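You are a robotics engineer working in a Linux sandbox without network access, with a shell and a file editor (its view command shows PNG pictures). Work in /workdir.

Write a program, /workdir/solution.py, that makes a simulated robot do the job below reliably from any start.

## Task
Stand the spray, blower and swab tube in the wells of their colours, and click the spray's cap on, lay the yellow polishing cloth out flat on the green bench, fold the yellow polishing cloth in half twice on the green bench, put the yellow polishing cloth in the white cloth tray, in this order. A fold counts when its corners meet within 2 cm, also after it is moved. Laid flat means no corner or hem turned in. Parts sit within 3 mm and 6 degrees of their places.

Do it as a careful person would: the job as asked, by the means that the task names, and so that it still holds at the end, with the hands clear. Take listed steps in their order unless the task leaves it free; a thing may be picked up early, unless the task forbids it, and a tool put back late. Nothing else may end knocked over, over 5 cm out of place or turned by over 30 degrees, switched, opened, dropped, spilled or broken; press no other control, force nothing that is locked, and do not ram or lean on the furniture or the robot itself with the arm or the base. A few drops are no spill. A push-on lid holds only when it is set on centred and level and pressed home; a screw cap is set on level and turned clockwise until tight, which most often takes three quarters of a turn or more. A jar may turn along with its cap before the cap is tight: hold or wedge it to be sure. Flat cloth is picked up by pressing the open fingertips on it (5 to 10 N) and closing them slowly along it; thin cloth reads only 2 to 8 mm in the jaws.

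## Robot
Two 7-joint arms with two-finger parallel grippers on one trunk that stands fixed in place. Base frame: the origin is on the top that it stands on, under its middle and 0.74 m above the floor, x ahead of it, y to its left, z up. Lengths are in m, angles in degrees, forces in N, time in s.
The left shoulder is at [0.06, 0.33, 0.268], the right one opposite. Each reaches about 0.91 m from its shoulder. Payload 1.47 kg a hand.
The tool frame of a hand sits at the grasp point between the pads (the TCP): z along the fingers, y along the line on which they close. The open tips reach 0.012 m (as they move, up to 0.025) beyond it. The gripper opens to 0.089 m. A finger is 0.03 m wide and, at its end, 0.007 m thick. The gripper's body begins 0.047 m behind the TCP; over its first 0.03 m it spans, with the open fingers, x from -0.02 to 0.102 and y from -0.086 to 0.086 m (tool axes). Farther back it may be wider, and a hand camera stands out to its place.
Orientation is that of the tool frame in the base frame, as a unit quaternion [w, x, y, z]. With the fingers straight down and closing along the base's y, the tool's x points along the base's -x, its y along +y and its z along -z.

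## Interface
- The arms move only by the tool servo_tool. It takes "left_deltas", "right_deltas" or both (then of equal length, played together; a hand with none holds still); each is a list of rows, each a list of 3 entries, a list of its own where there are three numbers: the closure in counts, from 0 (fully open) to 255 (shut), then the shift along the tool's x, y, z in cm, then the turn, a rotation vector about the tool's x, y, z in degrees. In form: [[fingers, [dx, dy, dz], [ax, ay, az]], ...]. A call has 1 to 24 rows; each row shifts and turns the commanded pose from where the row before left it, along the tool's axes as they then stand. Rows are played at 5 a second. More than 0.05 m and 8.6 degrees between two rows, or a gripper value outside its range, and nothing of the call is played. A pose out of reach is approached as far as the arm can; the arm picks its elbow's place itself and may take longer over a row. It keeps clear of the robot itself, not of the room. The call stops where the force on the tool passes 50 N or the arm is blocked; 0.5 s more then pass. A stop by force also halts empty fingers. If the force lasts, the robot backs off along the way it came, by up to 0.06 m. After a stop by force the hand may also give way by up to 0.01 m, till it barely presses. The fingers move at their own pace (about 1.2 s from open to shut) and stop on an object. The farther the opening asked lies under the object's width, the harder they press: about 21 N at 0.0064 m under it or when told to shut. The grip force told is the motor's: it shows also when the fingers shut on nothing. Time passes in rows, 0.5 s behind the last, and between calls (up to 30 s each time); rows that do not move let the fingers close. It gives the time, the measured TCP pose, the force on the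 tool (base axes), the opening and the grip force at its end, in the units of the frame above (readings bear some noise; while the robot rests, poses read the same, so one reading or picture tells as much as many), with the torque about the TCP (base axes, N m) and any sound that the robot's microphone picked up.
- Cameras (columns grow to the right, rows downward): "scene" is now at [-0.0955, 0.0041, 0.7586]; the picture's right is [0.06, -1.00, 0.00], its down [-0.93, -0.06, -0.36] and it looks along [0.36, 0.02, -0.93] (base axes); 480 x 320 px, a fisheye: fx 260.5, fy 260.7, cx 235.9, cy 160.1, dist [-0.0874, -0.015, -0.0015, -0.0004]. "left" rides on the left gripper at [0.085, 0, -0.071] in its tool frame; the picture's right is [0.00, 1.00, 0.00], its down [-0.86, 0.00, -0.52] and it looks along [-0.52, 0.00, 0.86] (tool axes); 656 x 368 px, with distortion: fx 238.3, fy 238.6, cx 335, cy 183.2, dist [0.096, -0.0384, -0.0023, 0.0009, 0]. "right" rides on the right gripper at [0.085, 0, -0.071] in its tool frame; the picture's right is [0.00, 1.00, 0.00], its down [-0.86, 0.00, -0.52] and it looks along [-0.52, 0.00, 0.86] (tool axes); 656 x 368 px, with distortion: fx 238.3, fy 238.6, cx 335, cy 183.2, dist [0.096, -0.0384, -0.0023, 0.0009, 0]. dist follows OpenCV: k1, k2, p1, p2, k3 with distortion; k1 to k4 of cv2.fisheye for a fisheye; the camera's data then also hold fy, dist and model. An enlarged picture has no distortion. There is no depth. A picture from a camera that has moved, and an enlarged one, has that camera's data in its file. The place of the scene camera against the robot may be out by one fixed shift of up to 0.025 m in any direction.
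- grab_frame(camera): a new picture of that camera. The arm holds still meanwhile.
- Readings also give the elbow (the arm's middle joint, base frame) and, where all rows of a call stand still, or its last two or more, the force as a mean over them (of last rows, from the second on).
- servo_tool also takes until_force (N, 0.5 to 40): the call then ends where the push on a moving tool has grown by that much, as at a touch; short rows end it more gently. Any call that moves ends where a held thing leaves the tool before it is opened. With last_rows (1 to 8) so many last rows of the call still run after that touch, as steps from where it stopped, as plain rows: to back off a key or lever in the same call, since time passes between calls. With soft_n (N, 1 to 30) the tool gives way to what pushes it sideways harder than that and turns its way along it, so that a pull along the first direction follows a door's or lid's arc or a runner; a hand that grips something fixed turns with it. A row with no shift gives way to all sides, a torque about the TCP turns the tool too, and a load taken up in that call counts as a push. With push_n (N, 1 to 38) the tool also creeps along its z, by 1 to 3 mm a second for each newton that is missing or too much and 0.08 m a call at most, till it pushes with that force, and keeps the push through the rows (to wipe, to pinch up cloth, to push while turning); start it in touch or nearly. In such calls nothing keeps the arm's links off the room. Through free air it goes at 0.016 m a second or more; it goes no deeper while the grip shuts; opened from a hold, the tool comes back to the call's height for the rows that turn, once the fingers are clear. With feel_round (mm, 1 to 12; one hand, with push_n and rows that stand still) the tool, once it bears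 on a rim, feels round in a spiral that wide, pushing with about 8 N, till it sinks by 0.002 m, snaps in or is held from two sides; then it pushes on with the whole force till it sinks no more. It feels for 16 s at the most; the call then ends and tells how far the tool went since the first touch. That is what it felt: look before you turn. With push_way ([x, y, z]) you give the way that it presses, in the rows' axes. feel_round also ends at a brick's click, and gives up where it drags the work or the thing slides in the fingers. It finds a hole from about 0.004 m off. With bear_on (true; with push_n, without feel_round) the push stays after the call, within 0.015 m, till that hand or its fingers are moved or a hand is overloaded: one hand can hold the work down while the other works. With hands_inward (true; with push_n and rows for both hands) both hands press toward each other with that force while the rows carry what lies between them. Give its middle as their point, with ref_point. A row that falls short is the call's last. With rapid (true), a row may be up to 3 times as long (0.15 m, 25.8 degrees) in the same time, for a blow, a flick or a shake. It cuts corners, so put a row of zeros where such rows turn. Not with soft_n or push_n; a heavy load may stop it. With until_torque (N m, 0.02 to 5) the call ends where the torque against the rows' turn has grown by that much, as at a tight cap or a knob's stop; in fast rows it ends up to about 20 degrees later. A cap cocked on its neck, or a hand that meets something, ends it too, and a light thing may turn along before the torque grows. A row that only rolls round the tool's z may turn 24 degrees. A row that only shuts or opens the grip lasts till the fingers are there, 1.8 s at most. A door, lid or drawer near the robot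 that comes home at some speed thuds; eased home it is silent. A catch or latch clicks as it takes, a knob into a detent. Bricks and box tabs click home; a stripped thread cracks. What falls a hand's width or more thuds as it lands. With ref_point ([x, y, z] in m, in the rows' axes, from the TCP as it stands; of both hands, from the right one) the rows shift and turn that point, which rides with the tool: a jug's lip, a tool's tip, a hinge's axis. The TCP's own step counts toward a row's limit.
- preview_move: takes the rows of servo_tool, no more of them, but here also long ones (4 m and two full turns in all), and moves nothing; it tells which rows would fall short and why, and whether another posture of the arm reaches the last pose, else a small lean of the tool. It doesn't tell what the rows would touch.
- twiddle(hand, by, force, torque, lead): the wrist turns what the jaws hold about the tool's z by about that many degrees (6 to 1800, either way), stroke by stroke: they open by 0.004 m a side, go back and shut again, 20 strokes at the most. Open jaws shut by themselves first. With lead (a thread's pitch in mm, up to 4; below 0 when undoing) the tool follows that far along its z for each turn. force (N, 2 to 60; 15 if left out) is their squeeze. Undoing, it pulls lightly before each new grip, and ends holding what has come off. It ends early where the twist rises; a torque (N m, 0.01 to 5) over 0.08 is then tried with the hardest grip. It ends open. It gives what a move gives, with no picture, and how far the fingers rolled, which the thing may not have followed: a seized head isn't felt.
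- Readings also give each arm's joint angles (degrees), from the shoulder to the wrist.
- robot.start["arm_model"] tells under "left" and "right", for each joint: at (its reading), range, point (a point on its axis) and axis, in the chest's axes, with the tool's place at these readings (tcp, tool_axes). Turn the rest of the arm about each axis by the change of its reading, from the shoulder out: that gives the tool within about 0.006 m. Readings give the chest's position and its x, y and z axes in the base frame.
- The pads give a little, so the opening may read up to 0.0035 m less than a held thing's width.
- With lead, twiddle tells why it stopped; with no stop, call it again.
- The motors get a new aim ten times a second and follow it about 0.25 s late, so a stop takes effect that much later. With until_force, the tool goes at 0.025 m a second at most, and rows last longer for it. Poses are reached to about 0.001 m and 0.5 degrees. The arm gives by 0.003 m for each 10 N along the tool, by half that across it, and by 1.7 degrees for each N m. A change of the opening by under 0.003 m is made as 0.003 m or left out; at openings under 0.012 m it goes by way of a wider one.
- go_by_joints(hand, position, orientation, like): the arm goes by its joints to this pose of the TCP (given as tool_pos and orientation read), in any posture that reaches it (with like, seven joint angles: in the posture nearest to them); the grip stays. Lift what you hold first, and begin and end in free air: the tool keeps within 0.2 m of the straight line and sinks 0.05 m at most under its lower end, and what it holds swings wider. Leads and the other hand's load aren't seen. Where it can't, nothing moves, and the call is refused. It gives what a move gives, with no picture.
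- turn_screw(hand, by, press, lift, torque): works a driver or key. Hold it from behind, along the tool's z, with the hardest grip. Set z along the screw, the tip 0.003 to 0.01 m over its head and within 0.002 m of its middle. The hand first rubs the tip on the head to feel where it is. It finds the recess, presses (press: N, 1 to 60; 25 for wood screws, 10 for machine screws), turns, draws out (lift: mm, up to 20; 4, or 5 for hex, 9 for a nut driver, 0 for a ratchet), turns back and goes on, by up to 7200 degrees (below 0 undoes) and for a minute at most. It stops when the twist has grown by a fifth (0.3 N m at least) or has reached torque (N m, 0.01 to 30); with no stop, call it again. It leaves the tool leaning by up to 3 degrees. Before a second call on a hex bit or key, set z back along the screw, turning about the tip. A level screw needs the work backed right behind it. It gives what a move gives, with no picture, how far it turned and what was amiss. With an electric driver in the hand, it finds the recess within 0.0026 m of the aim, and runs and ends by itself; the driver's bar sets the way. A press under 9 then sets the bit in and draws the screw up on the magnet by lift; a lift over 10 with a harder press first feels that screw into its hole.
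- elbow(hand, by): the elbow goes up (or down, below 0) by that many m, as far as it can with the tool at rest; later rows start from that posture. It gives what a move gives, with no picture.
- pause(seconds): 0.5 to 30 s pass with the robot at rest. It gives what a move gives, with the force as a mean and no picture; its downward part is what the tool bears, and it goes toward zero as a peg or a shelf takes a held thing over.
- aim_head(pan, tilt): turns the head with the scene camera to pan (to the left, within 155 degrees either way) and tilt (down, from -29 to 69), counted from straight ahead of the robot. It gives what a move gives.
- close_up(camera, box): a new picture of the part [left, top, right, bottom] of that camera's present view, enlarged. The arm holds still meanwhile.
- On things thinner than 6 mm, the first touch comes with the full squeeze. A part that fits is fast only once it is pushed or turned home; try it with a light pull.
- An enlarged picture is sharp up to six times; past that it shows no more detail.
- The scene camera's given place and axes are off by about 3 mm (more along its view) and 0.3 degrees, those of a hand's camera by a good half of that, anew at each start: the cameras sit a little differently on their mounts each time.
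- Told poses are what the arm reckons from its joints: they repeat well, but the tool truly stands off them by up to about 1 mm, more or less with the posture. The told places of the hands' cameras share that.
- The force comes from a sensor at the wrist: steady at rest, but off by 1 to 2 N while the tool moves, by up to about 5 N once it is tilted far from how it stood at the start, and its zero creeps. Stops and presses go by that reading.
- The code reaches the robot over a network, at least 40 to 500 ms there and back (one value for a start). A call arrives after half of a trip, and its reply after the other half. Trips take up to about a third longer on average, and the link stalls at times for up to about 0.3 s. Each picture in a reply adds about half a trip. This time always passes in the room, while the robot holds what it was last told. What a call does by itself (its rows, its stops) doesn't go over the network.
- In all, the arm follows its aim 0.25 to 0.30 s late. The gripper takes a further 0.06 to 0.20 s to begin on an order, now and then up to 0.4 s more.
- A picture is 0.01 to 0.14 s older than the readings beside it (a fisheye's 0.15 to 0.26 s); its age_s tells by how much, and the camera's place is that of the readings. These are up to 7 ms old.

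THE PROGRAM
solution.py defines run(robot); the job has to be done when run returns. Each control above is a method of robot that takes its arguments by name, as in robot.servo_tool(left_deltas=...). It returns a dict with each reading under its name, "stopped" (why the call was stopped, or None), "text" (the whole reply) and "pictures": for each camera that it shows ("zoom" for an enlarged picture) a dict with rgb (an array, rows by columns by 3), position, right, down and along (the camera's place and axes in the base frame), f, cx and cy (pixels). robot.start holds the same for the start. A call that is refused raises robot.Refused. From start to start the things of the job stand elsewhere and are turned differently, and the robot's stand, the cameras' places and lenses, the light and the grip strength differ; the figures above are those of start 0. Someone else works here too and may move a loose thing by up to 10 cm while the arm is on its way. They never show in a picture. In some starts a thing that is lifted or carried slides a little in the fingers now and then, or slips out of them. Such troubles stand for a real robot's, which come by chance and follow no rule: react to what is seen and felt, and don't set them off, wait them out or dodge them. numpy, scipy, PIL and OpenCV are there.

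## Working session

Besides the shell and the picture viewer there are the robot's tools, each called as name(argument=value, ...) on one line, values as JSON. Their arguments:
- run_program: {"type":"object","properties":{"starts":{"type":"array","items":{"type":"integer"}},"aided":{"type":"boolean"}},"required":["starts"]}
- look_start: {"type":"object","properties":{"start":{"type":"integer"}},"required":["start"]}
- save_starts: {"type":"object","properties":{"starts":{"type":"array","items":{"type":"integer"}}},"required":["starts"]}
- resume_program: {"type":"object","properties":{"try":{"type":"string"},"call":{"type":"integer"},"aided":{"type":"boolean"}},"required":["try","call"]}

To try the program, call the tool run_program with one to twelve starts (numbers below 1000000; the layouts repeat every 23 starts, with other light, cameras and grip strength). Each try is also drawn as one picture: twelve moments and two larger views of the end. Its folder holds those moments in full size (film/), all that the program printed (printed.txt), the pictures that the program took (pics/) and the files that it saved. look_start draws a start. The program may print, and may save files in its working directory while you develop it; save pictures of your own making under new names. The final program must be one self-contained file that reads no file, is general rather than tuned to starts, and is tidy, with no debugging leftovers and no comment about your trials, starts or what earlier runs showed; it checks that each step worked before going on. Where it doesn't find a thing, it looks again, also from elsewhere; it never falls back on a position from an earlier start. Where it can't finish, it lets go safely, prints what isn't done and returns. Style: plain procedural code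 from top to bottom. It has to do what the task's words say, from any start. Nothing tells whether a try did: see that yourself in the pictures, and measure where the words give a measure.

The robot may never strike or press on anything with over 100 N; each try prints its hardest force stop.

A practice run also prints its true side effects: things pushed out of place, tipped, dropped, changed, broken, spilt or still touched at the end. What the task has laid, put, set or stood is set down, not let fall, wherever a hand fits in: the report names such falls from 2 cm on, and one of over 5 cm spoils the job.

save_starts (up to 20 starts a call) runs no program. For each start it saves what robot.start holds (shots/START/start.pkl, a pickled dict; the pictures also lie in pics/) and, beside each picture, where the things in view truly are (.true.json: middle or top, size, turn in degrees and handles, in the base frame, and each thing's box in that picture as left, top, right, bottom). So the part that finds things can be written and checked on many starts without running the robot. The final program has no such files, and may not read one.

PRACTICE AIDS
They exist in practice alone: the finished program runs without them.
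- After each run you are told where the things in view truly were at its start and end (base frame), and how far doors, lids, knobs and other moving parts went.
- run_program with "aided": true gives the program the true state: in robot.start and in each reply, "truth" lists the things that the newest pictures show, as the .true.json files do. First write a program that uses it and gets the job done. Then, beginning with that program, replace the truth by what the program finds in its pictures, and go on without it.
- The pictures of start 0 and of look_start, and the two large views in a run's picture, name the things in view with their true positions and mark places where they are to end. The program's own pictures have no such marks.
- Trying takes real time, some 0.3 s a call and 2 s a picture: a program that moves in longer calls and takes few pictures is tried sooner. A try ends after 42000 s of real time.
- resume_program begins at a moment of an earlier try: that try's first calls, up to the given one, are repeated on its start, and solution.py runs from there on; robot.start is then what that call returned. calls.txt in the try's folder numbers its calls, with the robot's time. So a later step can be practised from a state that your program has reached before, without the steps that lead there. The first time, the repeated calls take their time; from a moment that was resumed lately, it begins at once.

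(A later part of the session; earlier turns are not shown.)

View /workdir/m.png

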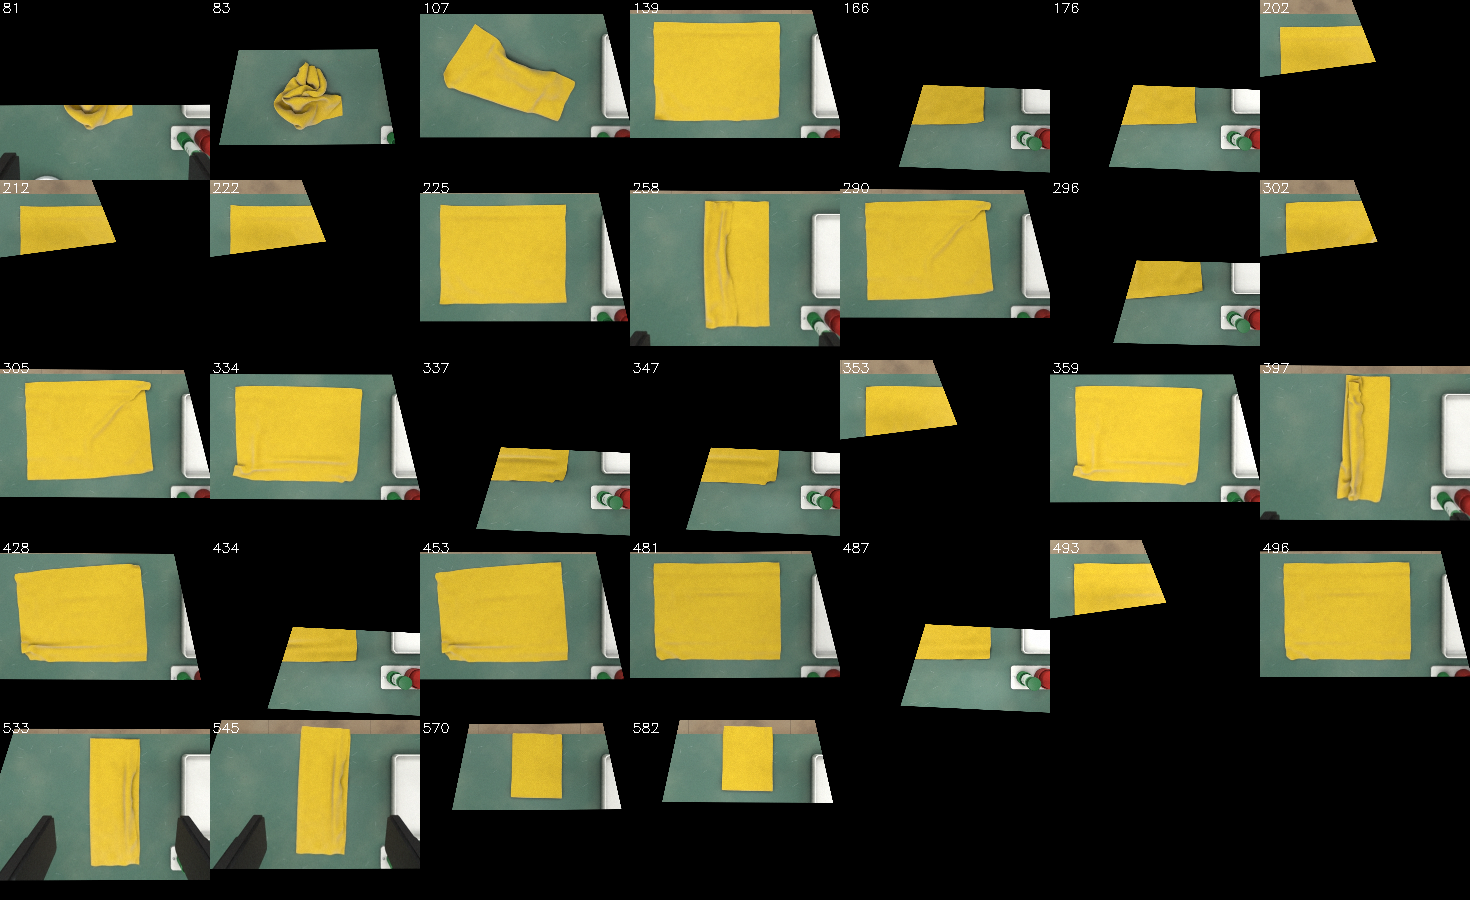

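```bash
cd /workdir && wc -l src/*.py && ls
```

```text
  265 src/a_core.py
  175 src/b_vision.py
  287 src/c_bench.py
  404 src/d_items.py
  521 src/e_cloth.py
  251 src/f_fold.py
   57 src/z_main.py
 1960 total
__pycache__
dev
m.png
out
pics
runs
shots
solution.py
src
start0
```

```bash
cd /workdir && cat src/d_items.py
```

```text
# ---------------------------------------------------------------- standing things in the rack

PAD = 0.01             # from the TCP to the middle of the pads
CAP_SEAT = 0.086       # the height of the cap's foot on the spray
HOVER = 0.035          # how high a carried thing passes over its goal


def clearance(hand, poses, width, posts, load=(), alone=True):
    """The least gap on the way through poses, below 0 where it is out of easy reach.

    load is a list of spheres (x, y, z, radius) in the tool frame; with alone, the other arm is parked."""
    least, before = 1.0, None
    way = [between(a, b, share) for a, b in zip(poses, poses[1:])
           for share in np.arange(0, 1, 1 / (1 + int(max(norm(b[0] - a[0]) / 0.025, turn_between(a, b) / 12))))]
    for pose in poses[-1:] + way[::-1]:
        easy = posture(hand, pose)
        if easy is None or least <= 0 or (before is not None and np.abs(easy[0] - before).max() > 45):
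            return -1.0
        spheres, forearm = hand_spheres(pose, width), link_spheres(easy[2], easy[1])
        carried = [(*(pose[0] + pose[1] @ sphere[:3]), sphere[3]) for sphere in load]
        least = min(least, gap_to_posts(np.vstack([spheres, *carried, forearm[0]]), posts),
                    gap_to_posts(forearm[:3], posts[posts[:, 3] < TRAVEL_Z]) - 0.02,
                    gap_to_posts(spheres, parked_arm(hand) if alone else []),
                    (spheres[:, 2] - spheres[:, 3] + 0.015 * (spheres[:, 3] < 0.01)).min())
        before = easy[0]
    return least


def grip_of(name, place):
    return THINGS[name]["grip" if place[1][2] > 0.5 else "waist"]


def yaws_for(place):
    """The hand's yaws that suit a standing or a lying thing."""
    return range(-180, 180, 15) if abs(place[1][2]) > 0.5 else [yaw_of(place[1]), yaw_of(-place[1])]


def grip_pose(name, place, yaw, tilt):
    axes = downward(yaw, tilt)
    pads = place[0] + grip_of(name, place)[0] * place[1]
    if name == "blower" and place[1][2] > 0.5:
        return pads - FINGER_REACH * axes[:, 2], axes  # the tips alone bear on its tapering nozzle
    lowest = 0.0165 * np.cos(np.radians(tilt)) + 0.015 * abs(np.sin(np.radians(tilt)))
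    pads[2] = max(pads[2], floor_at(pads) + lowest + 0.002)
    return pads - PAD * axes[:, 2], axes


def in_tool(pose, place):
    return (place[0] - pose[0]) @ pose[1], place[1] @ pose[1]


def set_pose(held, place, yaw):
    """The hand's pose that puts a held thing (its place in the tool frame) in a place."""
    tilt = np.arctan2(held[1][0], -held[1][2]) - np.arctan2(place[1] @ heading(yaw), place[1][2])
    axes = downward(yaw, np.degrees(tilt))
    return place[0] - axes @ held[0], axes


def home_of(name):
    if name == "cap":
        return state["things"]["spray"][0] + CAP_SEAT * UP, UP
    return state["wells"][WELL_OF[name]], UP


def spare_spots(posts):
    """Free spots on the bench, well apart, the handiest first."""
    room = cv2.distanceTransform(np.uint8(state["bench"]), cv2.DIST_L2, 5) * 0.005
    spots, chosen = bench_grid(0.005)[::6, ::6][room[::6, ::6] > 0.04], []
    gaps = [min(gap_to_posts(vec([*spot, 0]), posts), 0.09) for spot in spots]
    order = np.argsort([abs(norm((spot - shoulder("right"))[:2]) - 0.48) + 0.2 * abs(spot[1] + 0.25) - 4 * gap
                        for spot, gap in zip(spots, gaps)])
    for k in order:
        if gaps[k] > 0.04 and spots[k][0] > 0.12 and all(norm(spots[k] - other) > 0.05 for other in chosen):
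            chosen.append(spots[k])
    return chosen


def carry_route(hand, name, grip, goal, held, width, posts):
    """The lowest clear way from a grip to a pose just over the goal's rim, or None."""
    foot = goal[0] + goal[1] @ held[0]
    rim = WELL_FLOOR + THINGS["spray"]["height"] if foot[2] > CAP_SEAT else WELL_RIM
    over = shifted(goal, max(rim + HOVER - foot[2], HOVER) * UP)
    lifted = shifted(grip, 0.03 * UP)
    for lift, radius in itertools.product((0.0, 0.025, 0.05, 0.09, 0.12), (0.25, 0.3, 0.36)):
        z = goal[0][2] - foot[2] + WELL_RIM + HOVER + lift
        first, last = raised(lifted, z), raised(over, z)
        middle = raised(between(first, last, 0.5), last[0][2] - 0.03)
        route = [lifted, unfolded(hand, first, radius - 0.03), unfolded(hand, middle, radius),
                 unfolded(hand, last, min(radius, 0.27)), over]
        if clearance(hand, route[1:], width, posts, thing_spheres(name, held)) > 0.008 \
                and clearance(hand, route[:2], width, posts, thing_spheres(name, held)) > 0.003:
            return route
    return None


def plan_transfer(hand, name, goals, slack):
    """The easiest way to take a thing to one of some places, or None. The jaws open by slack more than it needs."""
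    place, posts = state["things"][name], bench_posts(but=name)
    width = grip_of(name, place)[1]
    choices = []

    def cost(pose, opening):
        gap = clearance(hand, approach(hand, pose), opening, posts)
        if gap < 0.003:
            return np.inf
        joints = posture(hand, pose)[0]
        return max(0.02 - gap, 0) / 0.008 + (joints[4] / 60) ** 2 + (joints[6] / 130) ** 2 + ramp(joints[3], 160, 177)

    for tilt in (0, -10, -20, -30, -40, -48, 12) if place[1][2] > 0.5 else (0, -20, -30, -36, 30, 45, 55, 62):
        puts, pairs = {}, []
        for yaw in yaws_for(place):
            grip = grip_pose(name, place, yaw, tilt)
            if any(gap_to_posts(hand_spheres(grip, width + more), posts) < 0 for more in (0.004, slack / 2)):
                continue  # something else would be caught between the jaws
            held, first = in_tool(grip, place), cost(grip, width + slack)
            kind = tuple(np.round(held[1], 2))
            if first < np.inf and kind not in puts:
                puts[kind] = [(cost(set_pose(held, goal, to), width + 0.014), goal, to)
                              for goal in goals for to in yaws_for(goal)]
            pairs += [(abs(tilt) / 25 + first + second + abs(wrap(yaw - to)) / 180, yaw, tilt, goal, to)
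                      for second, goal, to in puts.get(kind, []) if first + second < np.inf]
        choices += sorted(pairs, key=lambda pair: pair[0])[:12]
    for _, yaw, tilt, goal, to in sorted(choices, key=lambda choice: choice[0]):
        grip = grip_pose(name, place, yaw, tilt)
        held = in_tool(grip, place)
        if carry_route(hand, name, grip, set_pose(held, goal, to), held, width, posts):
            return dict(hand=hand, yaw=yaw, tilt=tilt, goal=goal, goal_yaw=to, opening=width + slack)
    return None


def handy_lies(name, spots, posts):
    """Ways to lay a thing on these spots, such that a slanted grip can then stand it up."""
    thing, places = THINGS[name], []
    for spot, hand, aside in itertools.product(spots, HANDS[::-1], (0, -25, 25)):
        yaw = yaw_of(spot - shoulder(hand)) + aside
        place = spot + heading(yaw) * thing["height"] / 2 + thing["radius"] * UP, -heading(yaw)
        if len(places) < 24 and clearance(hand, approach(hand, grip_pose(name, place, yaw, 55)), 0.075, posts) > 0.006:
            places.append(place)
    return places[::3]


def choose_transfer(name):
    """Plans the way home for a thing; failing that, to stand it on a spare spot or to lay it there more handily."""
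    standing, posts = state["things"][name][1][2] > 0.5, bench_posts(but=name)
    spots = [spot for spot in spare_spots(posts) if not standing or norm(spot - state["things"][name][0]) > 0.05]
    upright = [(spot, UP) for spot in spots[:8]]
    aims = ([home_of(name)], upright) if standing else (upright, handy_lies(name, spots, posts))
    for hand, slack, goals in itertools.product(HANDS[::-1], (0.026, 0.01), aims):
        plan = plan_transfer(hand, name, goals, slack)
        if plan:
            return dict(plan, home=standing and goals is not upright)
    return None


def plan_drag(name):
    """A hand and its poses to straddle a lying thing and drag it toward more room, or None."""
    place, posts = state["things"][name], bench_posts(but=name)
    spheres, (height, width) = np.array(thing_spheres(name, place)), grip_of(name, place)
    spot, bench = place[0] + height * place[1], bench_grid(0.005)[state["bench"]]
    low, high = np.percentile(bench[:, :2], (3, 97), axis=0)

    def room(shift):
        return gap_to_posts(spheres + [*shift, 0], posts)
    shifts = [length * heading(yaw) for length in (0.025, 0.05, 0.08) for yaw in range(0, 360, 15)]
    shifts = [shift for shift in shifts if np.all(low < (spot + shift)[:2]) and np.all((spot + shift)[:2] < high)
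              and all(room(share * shift) > min(room(0 * shift), 0.004) - 0.001 for share in (0.1, 0.3, 0.6, 1))]
    shifts.sort(key=lambda shift: 0.1 * norm(spot + shift - [0.4, -0.05, 0]) - min(room(shift), 0.05))
    for hand, shift, tilt, yaw in itertools.product(HANDS[::-1], shifts[:12], (0, -15, 15, -30, -45), yaws_for(place)):
        axes = downward(yaw, tilt)
        pose = spot + (0.4 * width + 0.015 * abs(axes[2, 0])) * UP - FINGER_REACH * axes[:, 2], axes
        if all(clearance(hand, approach(hand, shifted(pose, share * shift + 0.003 * UP)), 0.6 * width, posts) > 0
               for share in (0, 0.5, 1)):
            return hand, pose, shift
    return None


def drag_clear(name):
    """Drags a lying thing out of a spot where it cannot be gripped."""
    drag = plan_drag(name) if abs(state["things"][name][1][2]) < 0.5 else None
    if drag is None:
        raise Trouble(f"there is no room to grip the {name}")
    hand, pose, shift = drag
    way = approach(hand, pose)
    send_alone(hand, way[0])
    state["opening"][hand] = 0.6 * grip_of(name, state["things"][name])[1]
    move({hand: way[1]}, {hand: shifted(pose, 0.012 * UP)}, step=0.02)
    lower_to(hand, pose)
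    play({hand: [shifted(pose_of(hand), share * shift) for share in np.r_[0, np.linspace(0, 1, 16), 1, 1]]},
         push_n=4, push_way=(-UP @ pose[1]).tolist())
    glide({hand: shifted(pose_of(hand), 0.03 * UP)}, step=0.01)
    del state["things"][name]


def look_again(name):
    """Looks closely at a thing from several sides, and notes the place that suits all views. Returns if one does."""
    known, posts, views = state["things"][name], bench_posts(), {}
    over = at_height(middle_of(name, known), TRAVEL_Z)
    hand = "right" if over[1] < 0.1 else "left"
    for back, yaw in itertools.product((0, 0.06, 0.12, 0.18), range(-180, 180, 60)):
        pose = over + back * heading(yaw), downward(yaw, -10)
        if len(views) < 3 and yaw not in views and clearance(hand, [pose], OPEN, posts) > 0.02:
            look_from(hand, pose)
            views[yaw] = without_others(close_up(hand, thing_points(name, known), 40), name)
    places = [find_thing(picture, name)[1] for picture in views.values()] + [known]
    score, place = best_of((sum(contrast(picture, thing_parts(name, *place), 6) for picture in views.values()), place)
                           for place in places)
    state["things"][name] = as_known(name, place)
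    return score >= 0.25 * len(views)


def refine_place(hand, name, place):
    """A thing's place as an enlarged picture shows it, or None if it is not there."""
    picture = without_others(close_up(hand, thing_points(name, place)), name)
    score, found = fit_near(picture, name, place, 0.003)
    if score < 0.5:
        score, found = best_of([(score, found), find_thing(picture, name)])
    if score < 0.3:
        return None
    return as_seen(picture, as_known(name, found)) if name == "cap" else found


def has_moved(before, now):
    return norm(now[0] - before[0]) > 0.012 or now[1] @ before[1] < 0.98


def pick_up(name, plan):
    """Grips a thing, looking at it again on the way. Returns the grip's pose, or None if all is not as planned."""
    hand, place = plan["hand"], state["things"][name]
    width = grip_of(name, place)[1]
    way = approach(hand, grip_pose(name, place, plan["yaw"], plan["tilt"]))
    send_alone(hand, way[0])
    if hand not in state["mount"]:
        look_from(hand, way[0])
    state["opening"][hand] = plan["opening"]
    for pose in way[:2]:
        move({hand: pose})
        spot_things(photograph(hand))
        if has_moved(place, state["things"][name]) or clearance(hand, way, plan["opening"], bench_posts(but=name)) < 0:
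            return None
    now = refine_place(hand, name, state["things"][name])
    if now is None:
        del state["things"][name]
        return None
    state["things"][name] = now
    if has_moved(place, now):
        return None
    yaw = min(yaws_for(now), key=lambda yaw: abs(wrap(yaw - plan["yaw"])))
    way = approach(hand, grip_pose(name, now, yaw, plan["tilt"]))
    move({hand: way[2]}, step=0.02)
    if glide({hand: way[3]}, step=0.005, until_force=5):
        return None
    set_opening([hand], 0)
    return way[3] if abs(reading(hand, "width") - width) < 0.007 else None


def is_holding(hand):
    return reading(hand, "width") > 0.002


def press_down(hand, force, over=None, **options):
    """Presses straight down, where the hand is or over a point."""
    position, axes = pose_of(hand)
    pose = at_height(position if over is None else over, position[2]), axes
    play({hand: [pose] * 6}, push_n=force, push_way=(-UP @ axes).tolist(), **options)


def press_till_click(hand, forces):
    """Presses harder and harder till a click is heard, and makes up for the arm's giving way to the side."""
    over = pose_of(hand)[0]
    for force in forces:
        if not state["clicked"]:
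            press_down(hand, force, over, bear_on=True)


def lower_to(hand, pose):
    """Lowers the held thing till it touches. Returns how far over the pose that was."""
    if not glide({hand: shifted(pose, 0.006 * UP)}, step=0.005, until_force=4):
        glide({hand: shifted(pose, -0.004 * UP)}, step=0.0015, until_force=4)
    return pose_of(hand)[0][2] - pose[0][2]


def carry(hand, route):
    """Takes the held thing through a route. Returns whether that went well."""
    first, *rest = ({hand: pose} for pose in route)
    return not (glide(first, step=0.015) or rest and glide(*rest, step=0.025))


def line_up(hand, name, goal):
    """Looks at the well or the spray under the held thing, and moves over it. Returns the goal as it is seen."""
    under = state["things"]["spray"][0] if name == "cap" else home_of(name)[0]
    parts = thing_parts("spray", under) if name == "cap" else well_parts(WELL_OF[name], under)
    picture = close_up(hand, np.vstack([points for _, points in parts]))
    score, off = fit(picture, lambda v: [(colour, points + [*v, 0]) for colour, points in parts], [0, 0], [0.002] * 2)
    off = at_height(off, 0) * (score > 0.2 and norm(off) < 0.004)
    if name == "cap":
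        state["things"]["spray"] = under + off, UP
    glide({hand: raised(shifted(goal, off), pose_of(hand)[0][2])})
    return shifted(goal, off)


def insert(hand, goal, feel):
    """Lowers the held thing into its well, feeling for the way in if told to. Returns whether it went in."""
    short = lower_to(hand, goal)
    if short > 0.024 and feel:
        press_down(hand, 8, feel_round=6)
    elif 0.006 < short < 0.024:
        lower_to(hand, goal)
    return pose_of(hand)[0][2] - goal[0][2] < 0.02


def set_cap_on(hand, goal, feel):
    """Sets the held cap on the spray, and presses as hard as the grip allows. Returns whether it went on."""
    if lower_to(hand, goal) > 0.019 and feel:
        press_down(hand, 8, feel_round=4)
    if pose_of(hand)[0][2] - goal[0][2] < 0.019 and is_holding(hand):
        press_till_click(hand, (10, 16, 22))
    return pose_of(hand)[0][2] - goal[0][2] < 0.009 or state["clicked"]


def click_cap(hand):
    """Presses on the cap with shut fingertips, unless it has clicked already."""
    axes = pose_of(hand)[1]
    tip = vec(-0.014 * np.clip(10 * axes[2, 0], -1, 1), 0, FINGER_REACH)
    for _ in range(3):
        if not state["clicked"]:
            touch = home_of("cap")[0] + THINGS["cap"]["height"] * UP - axes @ tip, axes
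            set_opening([hand], 0)
            move({hand: shifted(touch, 0.02 * UP)}, step=0.02)
            lower_to(hand, touch)
            press_till_click(hand, (10, 16, 22, 28, 33, 38, 38, 38))
            glide({hand: approach(hand, touch)[1]}, step=0.02)
    if not state["clicked"]:
        state["doubts"].append("the cap was pressed on, but no click was heard")


def transfer(name, plan, feel):
    """Takes a thing to the place of a plan, else back to where it was. Returns whether it may have got there."""
    hand, grip = plan["hand"], pick_up(name, plan)
    place, route = state["things"].get(name), None
    if grip:
        held, width = in_tool(grip, place), grip_of(name, place)[1]
        goal = set_pose(held, plan["goal"], plan["goal_yaw"])
        route = carry_route(hand, name, grip, goal, held, width, bench_posts(but=name))
    if route is None:
        set_opening([hand], np.clip(reading(hand, "width") + 0.014, plan["opening"], OPEN))
        return False
    state["clicked"] = False
    there = carry(hand, route)
    if there and plan["home"]:
        goal = line_up(hand, name, goal)
        there = is_holding(hand) and (set_cap_on(hand, goal, feel) if name == "cap" else insert(hand, goal, feel))
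    elif there:
        lower_to(hand, goal)
    if not is_holding(hand):
        there, place = norm((pose_of(hand)[0] - goal[0])[:2]) < 0.015, None
    elif not there:
        here = pose_of(hand)[0]
        done = min(range(len(route)), key=lambda k: norm(route[k][0] - here))
        if carry(hand, [shifted(pose, 0.01 * UP) for pose in route[done::-1]]):
            lower_to(hand, grip)
    set_opening([hand], width + 0.014)
    if there or place:
        state["things"][name] = plan["goal"] if there else place
    else:
        del state["things"][name]
    return there


def is_home(hand, name):
    """Backs a hand away, and tells whether it sees a thing's upper band where that is when the thing is in place."""
    foot, way = home_of(name)[0], approach(hand, pose_of(hand))
    for poses in (way[2:0:-1], way[:1]):
        move(*({hand: pose} for pose in poses))
        picture = close_up(hand, thing_points(name, (foot, UP)), 25)
        for loose in (0, 0.011) if name == "cap" and not state["clicked"] else (0,):
            score, found = fit(picture, lambda v: thing_parts(name, foot + [*v, loose])[-1:], [0, 0], [0.002] * 2)
            if score > 0.28 and norm(found) < 0.008:
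                return True
    return False


def put_home(name):
    """Stands a thing in its place, finding and taking it anew whenever it has moved or slipped."""
    for count in range(14):
        if name not in state["things"]:
            command("pause", seconds=2)
            search_for(name)
        plan = choose_transfer(name) if state["things"][name][1][2] > 0.5 else None
        if plan is None and not look_again(name):
            del state["things"][name]
            continue
        plan = plan or choose_transfer(name)
        if plan is None:
            drag_clear(name)
        elif transfer(name, plan, feel=count % 3 == 2) and plan["home"]:
            if is_home(plan["hand"], name):
                if name == "cap":
                    click_cap(plan["hand"])
                state["done"].append(name)
                return
            del state["things"][name]
    raise Trouble(f"the {name} could not be put in its place")
```

```bash
cd /workdir && cat src/a_core.py src/z_main.py
```

```text
"""Racks a spray, a blower and a swab tube, caps the spray, then spreads, folds and stows a cloth.

Lengths are in m and angles in degrees. A pose is a pair (position, rotation matrix) in the base frame.
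"""
import itertools

import cv2
import numpy as np
from scipy import ndimage, optimize
from scipy.spatial.transform import Rotation

HANDS = ("left", "right")
SIDE = {"left": 1, "right": -1}
UP = np.array([0.0, 0.0, 1.0])
OPEN = 0.0888
FINGER_REACH = 0.0245  # from the TCP to the tips of nearly shut fingers
WALL_X = -0.19
TRAVEL_Z = 0.23        # at this height a hand passes over everything on the bench

state = {}             # the robot, its last readings and what is known of the bench


class Trouble(Exception):
    """A step did not work."""


# ---------------------------------------------------------------- geometry

def vec(*values):
    return np.array(values, float)


def norm(v):
    return np.sqrt(np.square(v).sum(-1))


def unit(v):
    return v / max((v @ v) ** 0.5, 1e-9)


def cross(a, b):
    return vec(a[1] * b[2] - a[2] * b[1], a[2] * b[0] - a[0] * b[2], a[0] * b[1] - a[1] * b[0])


def at_height(point, z):
    return vec(point[0], point[1], z)


def heading(yaw):
    return vec(np.cos(np.radians(yaw)), np.sin(np.radians(yaw)), 0)


def yaw_of(v):
    return np.degrees(np.arctan2(v[1], v[0]))


def wrap(angle):
    return (angle + 180) % 360 - 180


def turn(axis, angle):
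    return cv2.Rodrigues(np.radians(angle) * np.asarray(axis, float))[0]


def angle_about(axis, a, b):
    return np.degrees(np.arctan2(cross(a, b) @ axis, a @ b))


def downward(yaw, tilt=0):
    """Fingers down, the camera on the side of yaw; tilt leans the fingers toward that side."""
    return turn(UP, yaw) @ np.diag([1.0, -1.0, -1.0]) @ turn([0, 1, 0], tilt)


def shifted(pose, shift):
    return pose[0] + shift, pose[1]


def between(a, b, share):
    spin = Rotation.from_matrix(a[1].T @ b[1]).as_rotvec()
    return a[0] + (b[0] - a[0]) * share, a[1] @ cv2.Rodrigues(spin * share)[0]


def turn_between(a, b):
    return np.degrees(np.arccos(np.clip((np.trace(a[1].T @ b[1]) - 1) / 2, -1, 1)))


# ---------------------------------------------------------------- reach and clearance

def shoulder(hand):
    return vec(0.06, 0.33 * SIDE[hand], 0.268)


def posture(hand, pose):
    """Joint angles, elbow and wrist of an easy elbow-up posture for a pose, or None if there is none."""
    upper, fore = 0.2977, 0.3512
    along = pose[1][:, 2]
    knuckle = pose[0] - 0.247 * along - shoulder(hand)
    offset = unit(cross(along, cross(UP, knuckle)))
    for _ in range(12):
        wrist = knuckle - 0.076 * offset
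        out, span = unit(at_height(wrist, 0)), min(max(norm(wrist), 0.1), 0.645)
        lean = np.arctan2(wrist @ out, wrist[2]) - np.arccos((upper**2 + span**2 - fore**2) / (2 * upper * span))
        elbow = upper * (out * np.sin(lean) + UP * np.cos(lean))
        slope = np.arctan2((wrist - elbow) @ out, (wrist - elbow)[2]) + np.radians(12.75)
        forearm = out * np.sin(slope) + UP * np.cos(slope)
        wanted = unit(forearm - (forearm @ along) * along)
        wanted *= np.sign(wanted @ cross(along, cross(UP, out)))
        miss, offset = norm(wanted - offset), unit(offset + 1.5 * wanted)
        if miss < 0.01:
            break
    hinge, mirror, j2 = cross(offset, along), -SIDE[hand], np.degrees(lean) - 10.16
    joints = vec(mirror * yaw_of(out), j2, 0, (np.degrees(slope) - j2) % 360,
                 mirror * angle_about(forearm, cross(UP, out), hinge), angle_about(hinge, forearm, along),
                 mirror * angle_about(along, offset, pose[1][:, 0]))
    easy = (miss < 0.05 and span < 0.635 and abs(joints[0]) < 125 and joints[3] < 177 and abs(joints[4]) < 75
            and -85 < joints[5] < 165 and abs(joints[6]) < 166 and shoulder(hand)[0] + elbow[0] > WALL_X + 0.135)
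    return (joints, shoulder(hand) + elbow, shoulder(hand) + wrist) if easy else None


def finger_reach(width):
    """From the TCP to the fingertips, which move in arcs."""
    return np.interp(width, (0, 0.022, 0.044, 0.067, OPEN), (FINGER_REACH, 0.0253, 0.0238, 0.0196, 0.0123))


def hand_spheres(pose, width):
    """Spheres (x, y, z, radius) that cover a hand with this opening."""
    tip = min(finger_reach(width), FINGER_REACH)
    spheres = [(0.091, 0, -0.083, 0.023), (0.055, 0, -0.11, 0.012), (-0.045, 0, -0.1, 0.025),
               (0, 0, -0.072, 0.026), (0, 0, -0.17, 0.042), (0, 0, -0.225, 0.048)]
    for s in (-1, 1):
        spheres += [(0, s * 0.027, -0.072, 0.026), (0, s * 0.017, -0.115, 0.037),
                    (0, s * (0.042 + 0.34 * width), -0.056, 0.016), (0, s * (width / 2 + 0.008), -0.025, 0.015)]
        spheres += [(x, s * (width / 2 + 0.005), z, 0.007) for x in (-0.009, 0.009) for z in (tip - 0.006, 0)]
    spheres = np.array(spheres)
    return np.c_[pose[0] + spheres[:, :3] @ pose[1].T, spheres[:, 3]]


def link_spheres(start, end):
    """Spheres that cover a link of an arm."""
    return np.c_[np.linspace(start, end, 6), np.full(6, 0.055)]


def gap_to_posts(spheres, posts):
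    """The least gap between spheres and upright cylinders (x, y, radius, top)."""
    posts = np.array(posts, float).reshape(-1, 4)
    aside = norm(spheres[:, None, :2] - posts[:, :2]) - posts[:, 2]
    above = spheres[:, None, 2] - posts[:, 3]
    gaps = np.hypot(np.maximum(aside, 0), np.maximum(above, 0)) - spheres[:, None, 3]
    return gaps.min(initial=1.0)


def robot_posts():
    return [(0, 0, 0.05, 1.0)] + [(*shoulder(hand)[:2], 0.065, 0.36) for hand in HANDS]


def parked_arm(hand):
    """An upright cylinder round the other arm where it is parked; the robot does not let a hand swing into it."""
    return *(shoulder(hand)[:2] * [1, -1]), 0.125, 1.0


def backed_off(pose, distance):
    return shifted(pose, -distance * pose[1][:, 2])


def raised(pose, z):
    return at_height(pose[0], max(z, pose[0][2])), pose[1]


def unfolded(hand, pose, radius=0.3):
    """A pose shifted outward till the wrist is this far from the shoulder, lest the elbow swing back to the wall."""
    wrist = at_height(backed_off(pose, 0.247)[0] - shoulder(hand), 0)
    return shifted(pose, max(radius - norm(wrist), 0) * unit(wrist))


def approach(hand, pose):
    """The poses from travel height down to a pose."""
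    return [unfolded(hand, raised(backed_off(pose, 0.1), TRAVEL_Z)), shifted(backed_off(pose, 0.045), 0.03 * UP),
            backed_off(pose, 0.025), pose]


# ---------------------------------------------------------------- moving

def command(name, **arguments):
    robot = state["robot"]
    try:
        reply = getattr(robot, name)(**arguments)
    except robot.Refused as refusal:
        raise Trouble(f"{name} was refused: {refusal}")
    if "left_tool_pos" in reply:
        take_readings(reply)
    if reply.get("heard") and "thud" not in str(reply["heard"]):
        state["clicked"] = True
    return reply


def take_readings(reply):
    state["readings"] = reply
    for hand in HANDS:
        w, x, y, z = reading(hand, "orientation")
        state["pose"][hand] = vec(*reading(hand, "tool_pos")), Rotation.from_quat([x, y, z, w]).as_matrix()


def reading(hand, name):
    return state["readings"][f"{hand}_{name}"]


def pose_of(hand):
    return state["pose"][hand]


def play(paths, openings=None, **options):
    """Sends the hands through lists of poses and of openings, one row each. Returns why they stopped early, or None."""
    rows = {}
    for hand, path in paths.items():
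        widths = [state["opening"][hand]] * len(path) if openings is None else openings
        state["opening"][hand] = widths[-1]
        rows[hand] = [[int(round(255 * (1 - width / OPEN))), (100 * a[1].T @ (b[0] - a[0])).tolist(),
                       Rotation.from_matrix(a[1].T @ b[1]).as_rotvec(degrees=True).round(6).tolist()]
                      for width, a, b in zip(widths, [pose_of(hand)] + path, path)]
    for first in range(0, len(path), 24):
        part = {f"{hand}_deltas": rows[hand][first:first + 24] for hand in rows}
        stopped = command("servo_tool", **part, **options)["stopped"]
        if stopped:
            return stopped
    return None


def glide(*waypoints, step=0.04, **options):
    """Moves straight through waypoints ({hand: pose}). Returns why it stopped early, or None."""
    last = {hand: pose_of(hand) for hand in waypoints[0]}
    paths = {hand: [] for hand in last}
    for goal in waypoints:
        count = 1 + int(max(max(norm(goal[hand][0] - last[hand][0]) / step,
                                turn_between(last[hand], goal[hand]) / 8) for hand in goal))
        for hand in goal:
            paths[hand] += [between(last[hand], goal[hand], (k + 1) / count) for k in range(count)]
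        last = goal
    return play(paths, **options)


def move(*waypoints, step=0.04):
    """Moves straight through waypoints and makes sure that the hands arrived."""
    stopped = glide(*waypoints, step=step)
    if stopped or any(norm(pose_of(hand)[0] - pose[0]) > 0.012 for hand, pose in waypoints[-1].items()):
        raise Trouble(f"a move fell short ({stopped or 'out of reach'})")


def set_opening(hands, width):
    play({hand: [pose_of(hand)] for hand in hands}, [width])


def swing(hand, pose):
    """Takes an empty hand by its joints through free air, into an easy posture; a wide swing takes two steps."""
    easy = posture(hand, pose)
    if easy is None:
        raise Trouble("a pose is out of easy reach")
    start, end = (yaw_of(point - shoulder(hand)) for point in (pose_of(hand)[0], pose[0]))
    if abs(end - start) > 95:
        bearing = (start + end) / 2
        swing(hand, (shoulder(hand) + 0.4 * heading(bearing), downward(bearing)))
    x, y, z, w = Rotation.from_matrix(pose[1]).as_quat().tolist()
    stopped = command("go_by_joints", hand=hand, position=pose[0].tolist(), orientation=[w, x, y, z],
                      like=easy[0].tolist())["stopped"]
    if stopped:
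        raise Trouble(f"a move fell short ({stopped})")


# ---------------------------------------------------------------- the job

def let_go_safely():
    """Sets down whatever the hands hold."""
    for hand in HANDS:
        if state["opening"][hand] == 0 and reading(hand, "width") > 0.009:
            position, axes = pose_of(hand)
            glide({hand: (at_height(position, FINGER_REACH), axes)}, step=0.005, until_force=4)
            set_opening([hand], min(reading(hand, "width") + 0.014, OPEN))
    holding = [hand for hand in HANDS if state["opening"][hand] == 0 and has_cloth([hand])]
    if holding:
        set_down(holding)


def attempt(step, *arguments):
    """Runs a step. Returns what went wrong, or None."""
    try:
        step(*arguments)
        return None
    except (Trouble, ValueError, LookupError, cv2.error) as trouble:
        if step is not let_go_safely:
            attempt(let_go_safely)
        return str(trouble)


def do_cloth():
    fold_lengthwise(spread_cloth(fold_plans))
    fold_crosswise(check_fold(2))
    look_at_tray()
    stow_cloth(check_fold(4))
    check_stowed()


def run(robot):
    state.update(robot=robot, pose={}, mount={}, bench_colour={}, things={}, done=[], wells=None, tray=None,
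                 bench=False, clicked=False, doubts=[], opening=dict.fromkeys(HANDS, OPEN))
    take_readings(robot.start)
    undone = {"the job": attempt(survey_bench)}
    if not undone["the job"]:
        for name in 3 * list(THINGS):
            if name not in state["done"] and (name != "cap" or "spray" in state["done"]):
                undone[f"putting the {name} in its place"] = attempt(put_home, name)
        if "spray" not in state["done"]:
            undone["putting the cap in its place"] = "the spray is not in its well"
        for state["attempts"] in range(5, -1, -1):
            undone["folding and stowing the cloth"] = attempt(do_cloth)
            if not undone["folding and stowing the cloth"]:
                break
    for hand in HANDS:
        undone[f"taking the {hand} hand clear"] = attempt(park, hand)
    for step, reason in undone.items():
        if reason:
            print(f"Not done: {step}, as {reason}.")
    for doubt in state["doubts"]:
        print(f"Not sure: {doubt}.")
```

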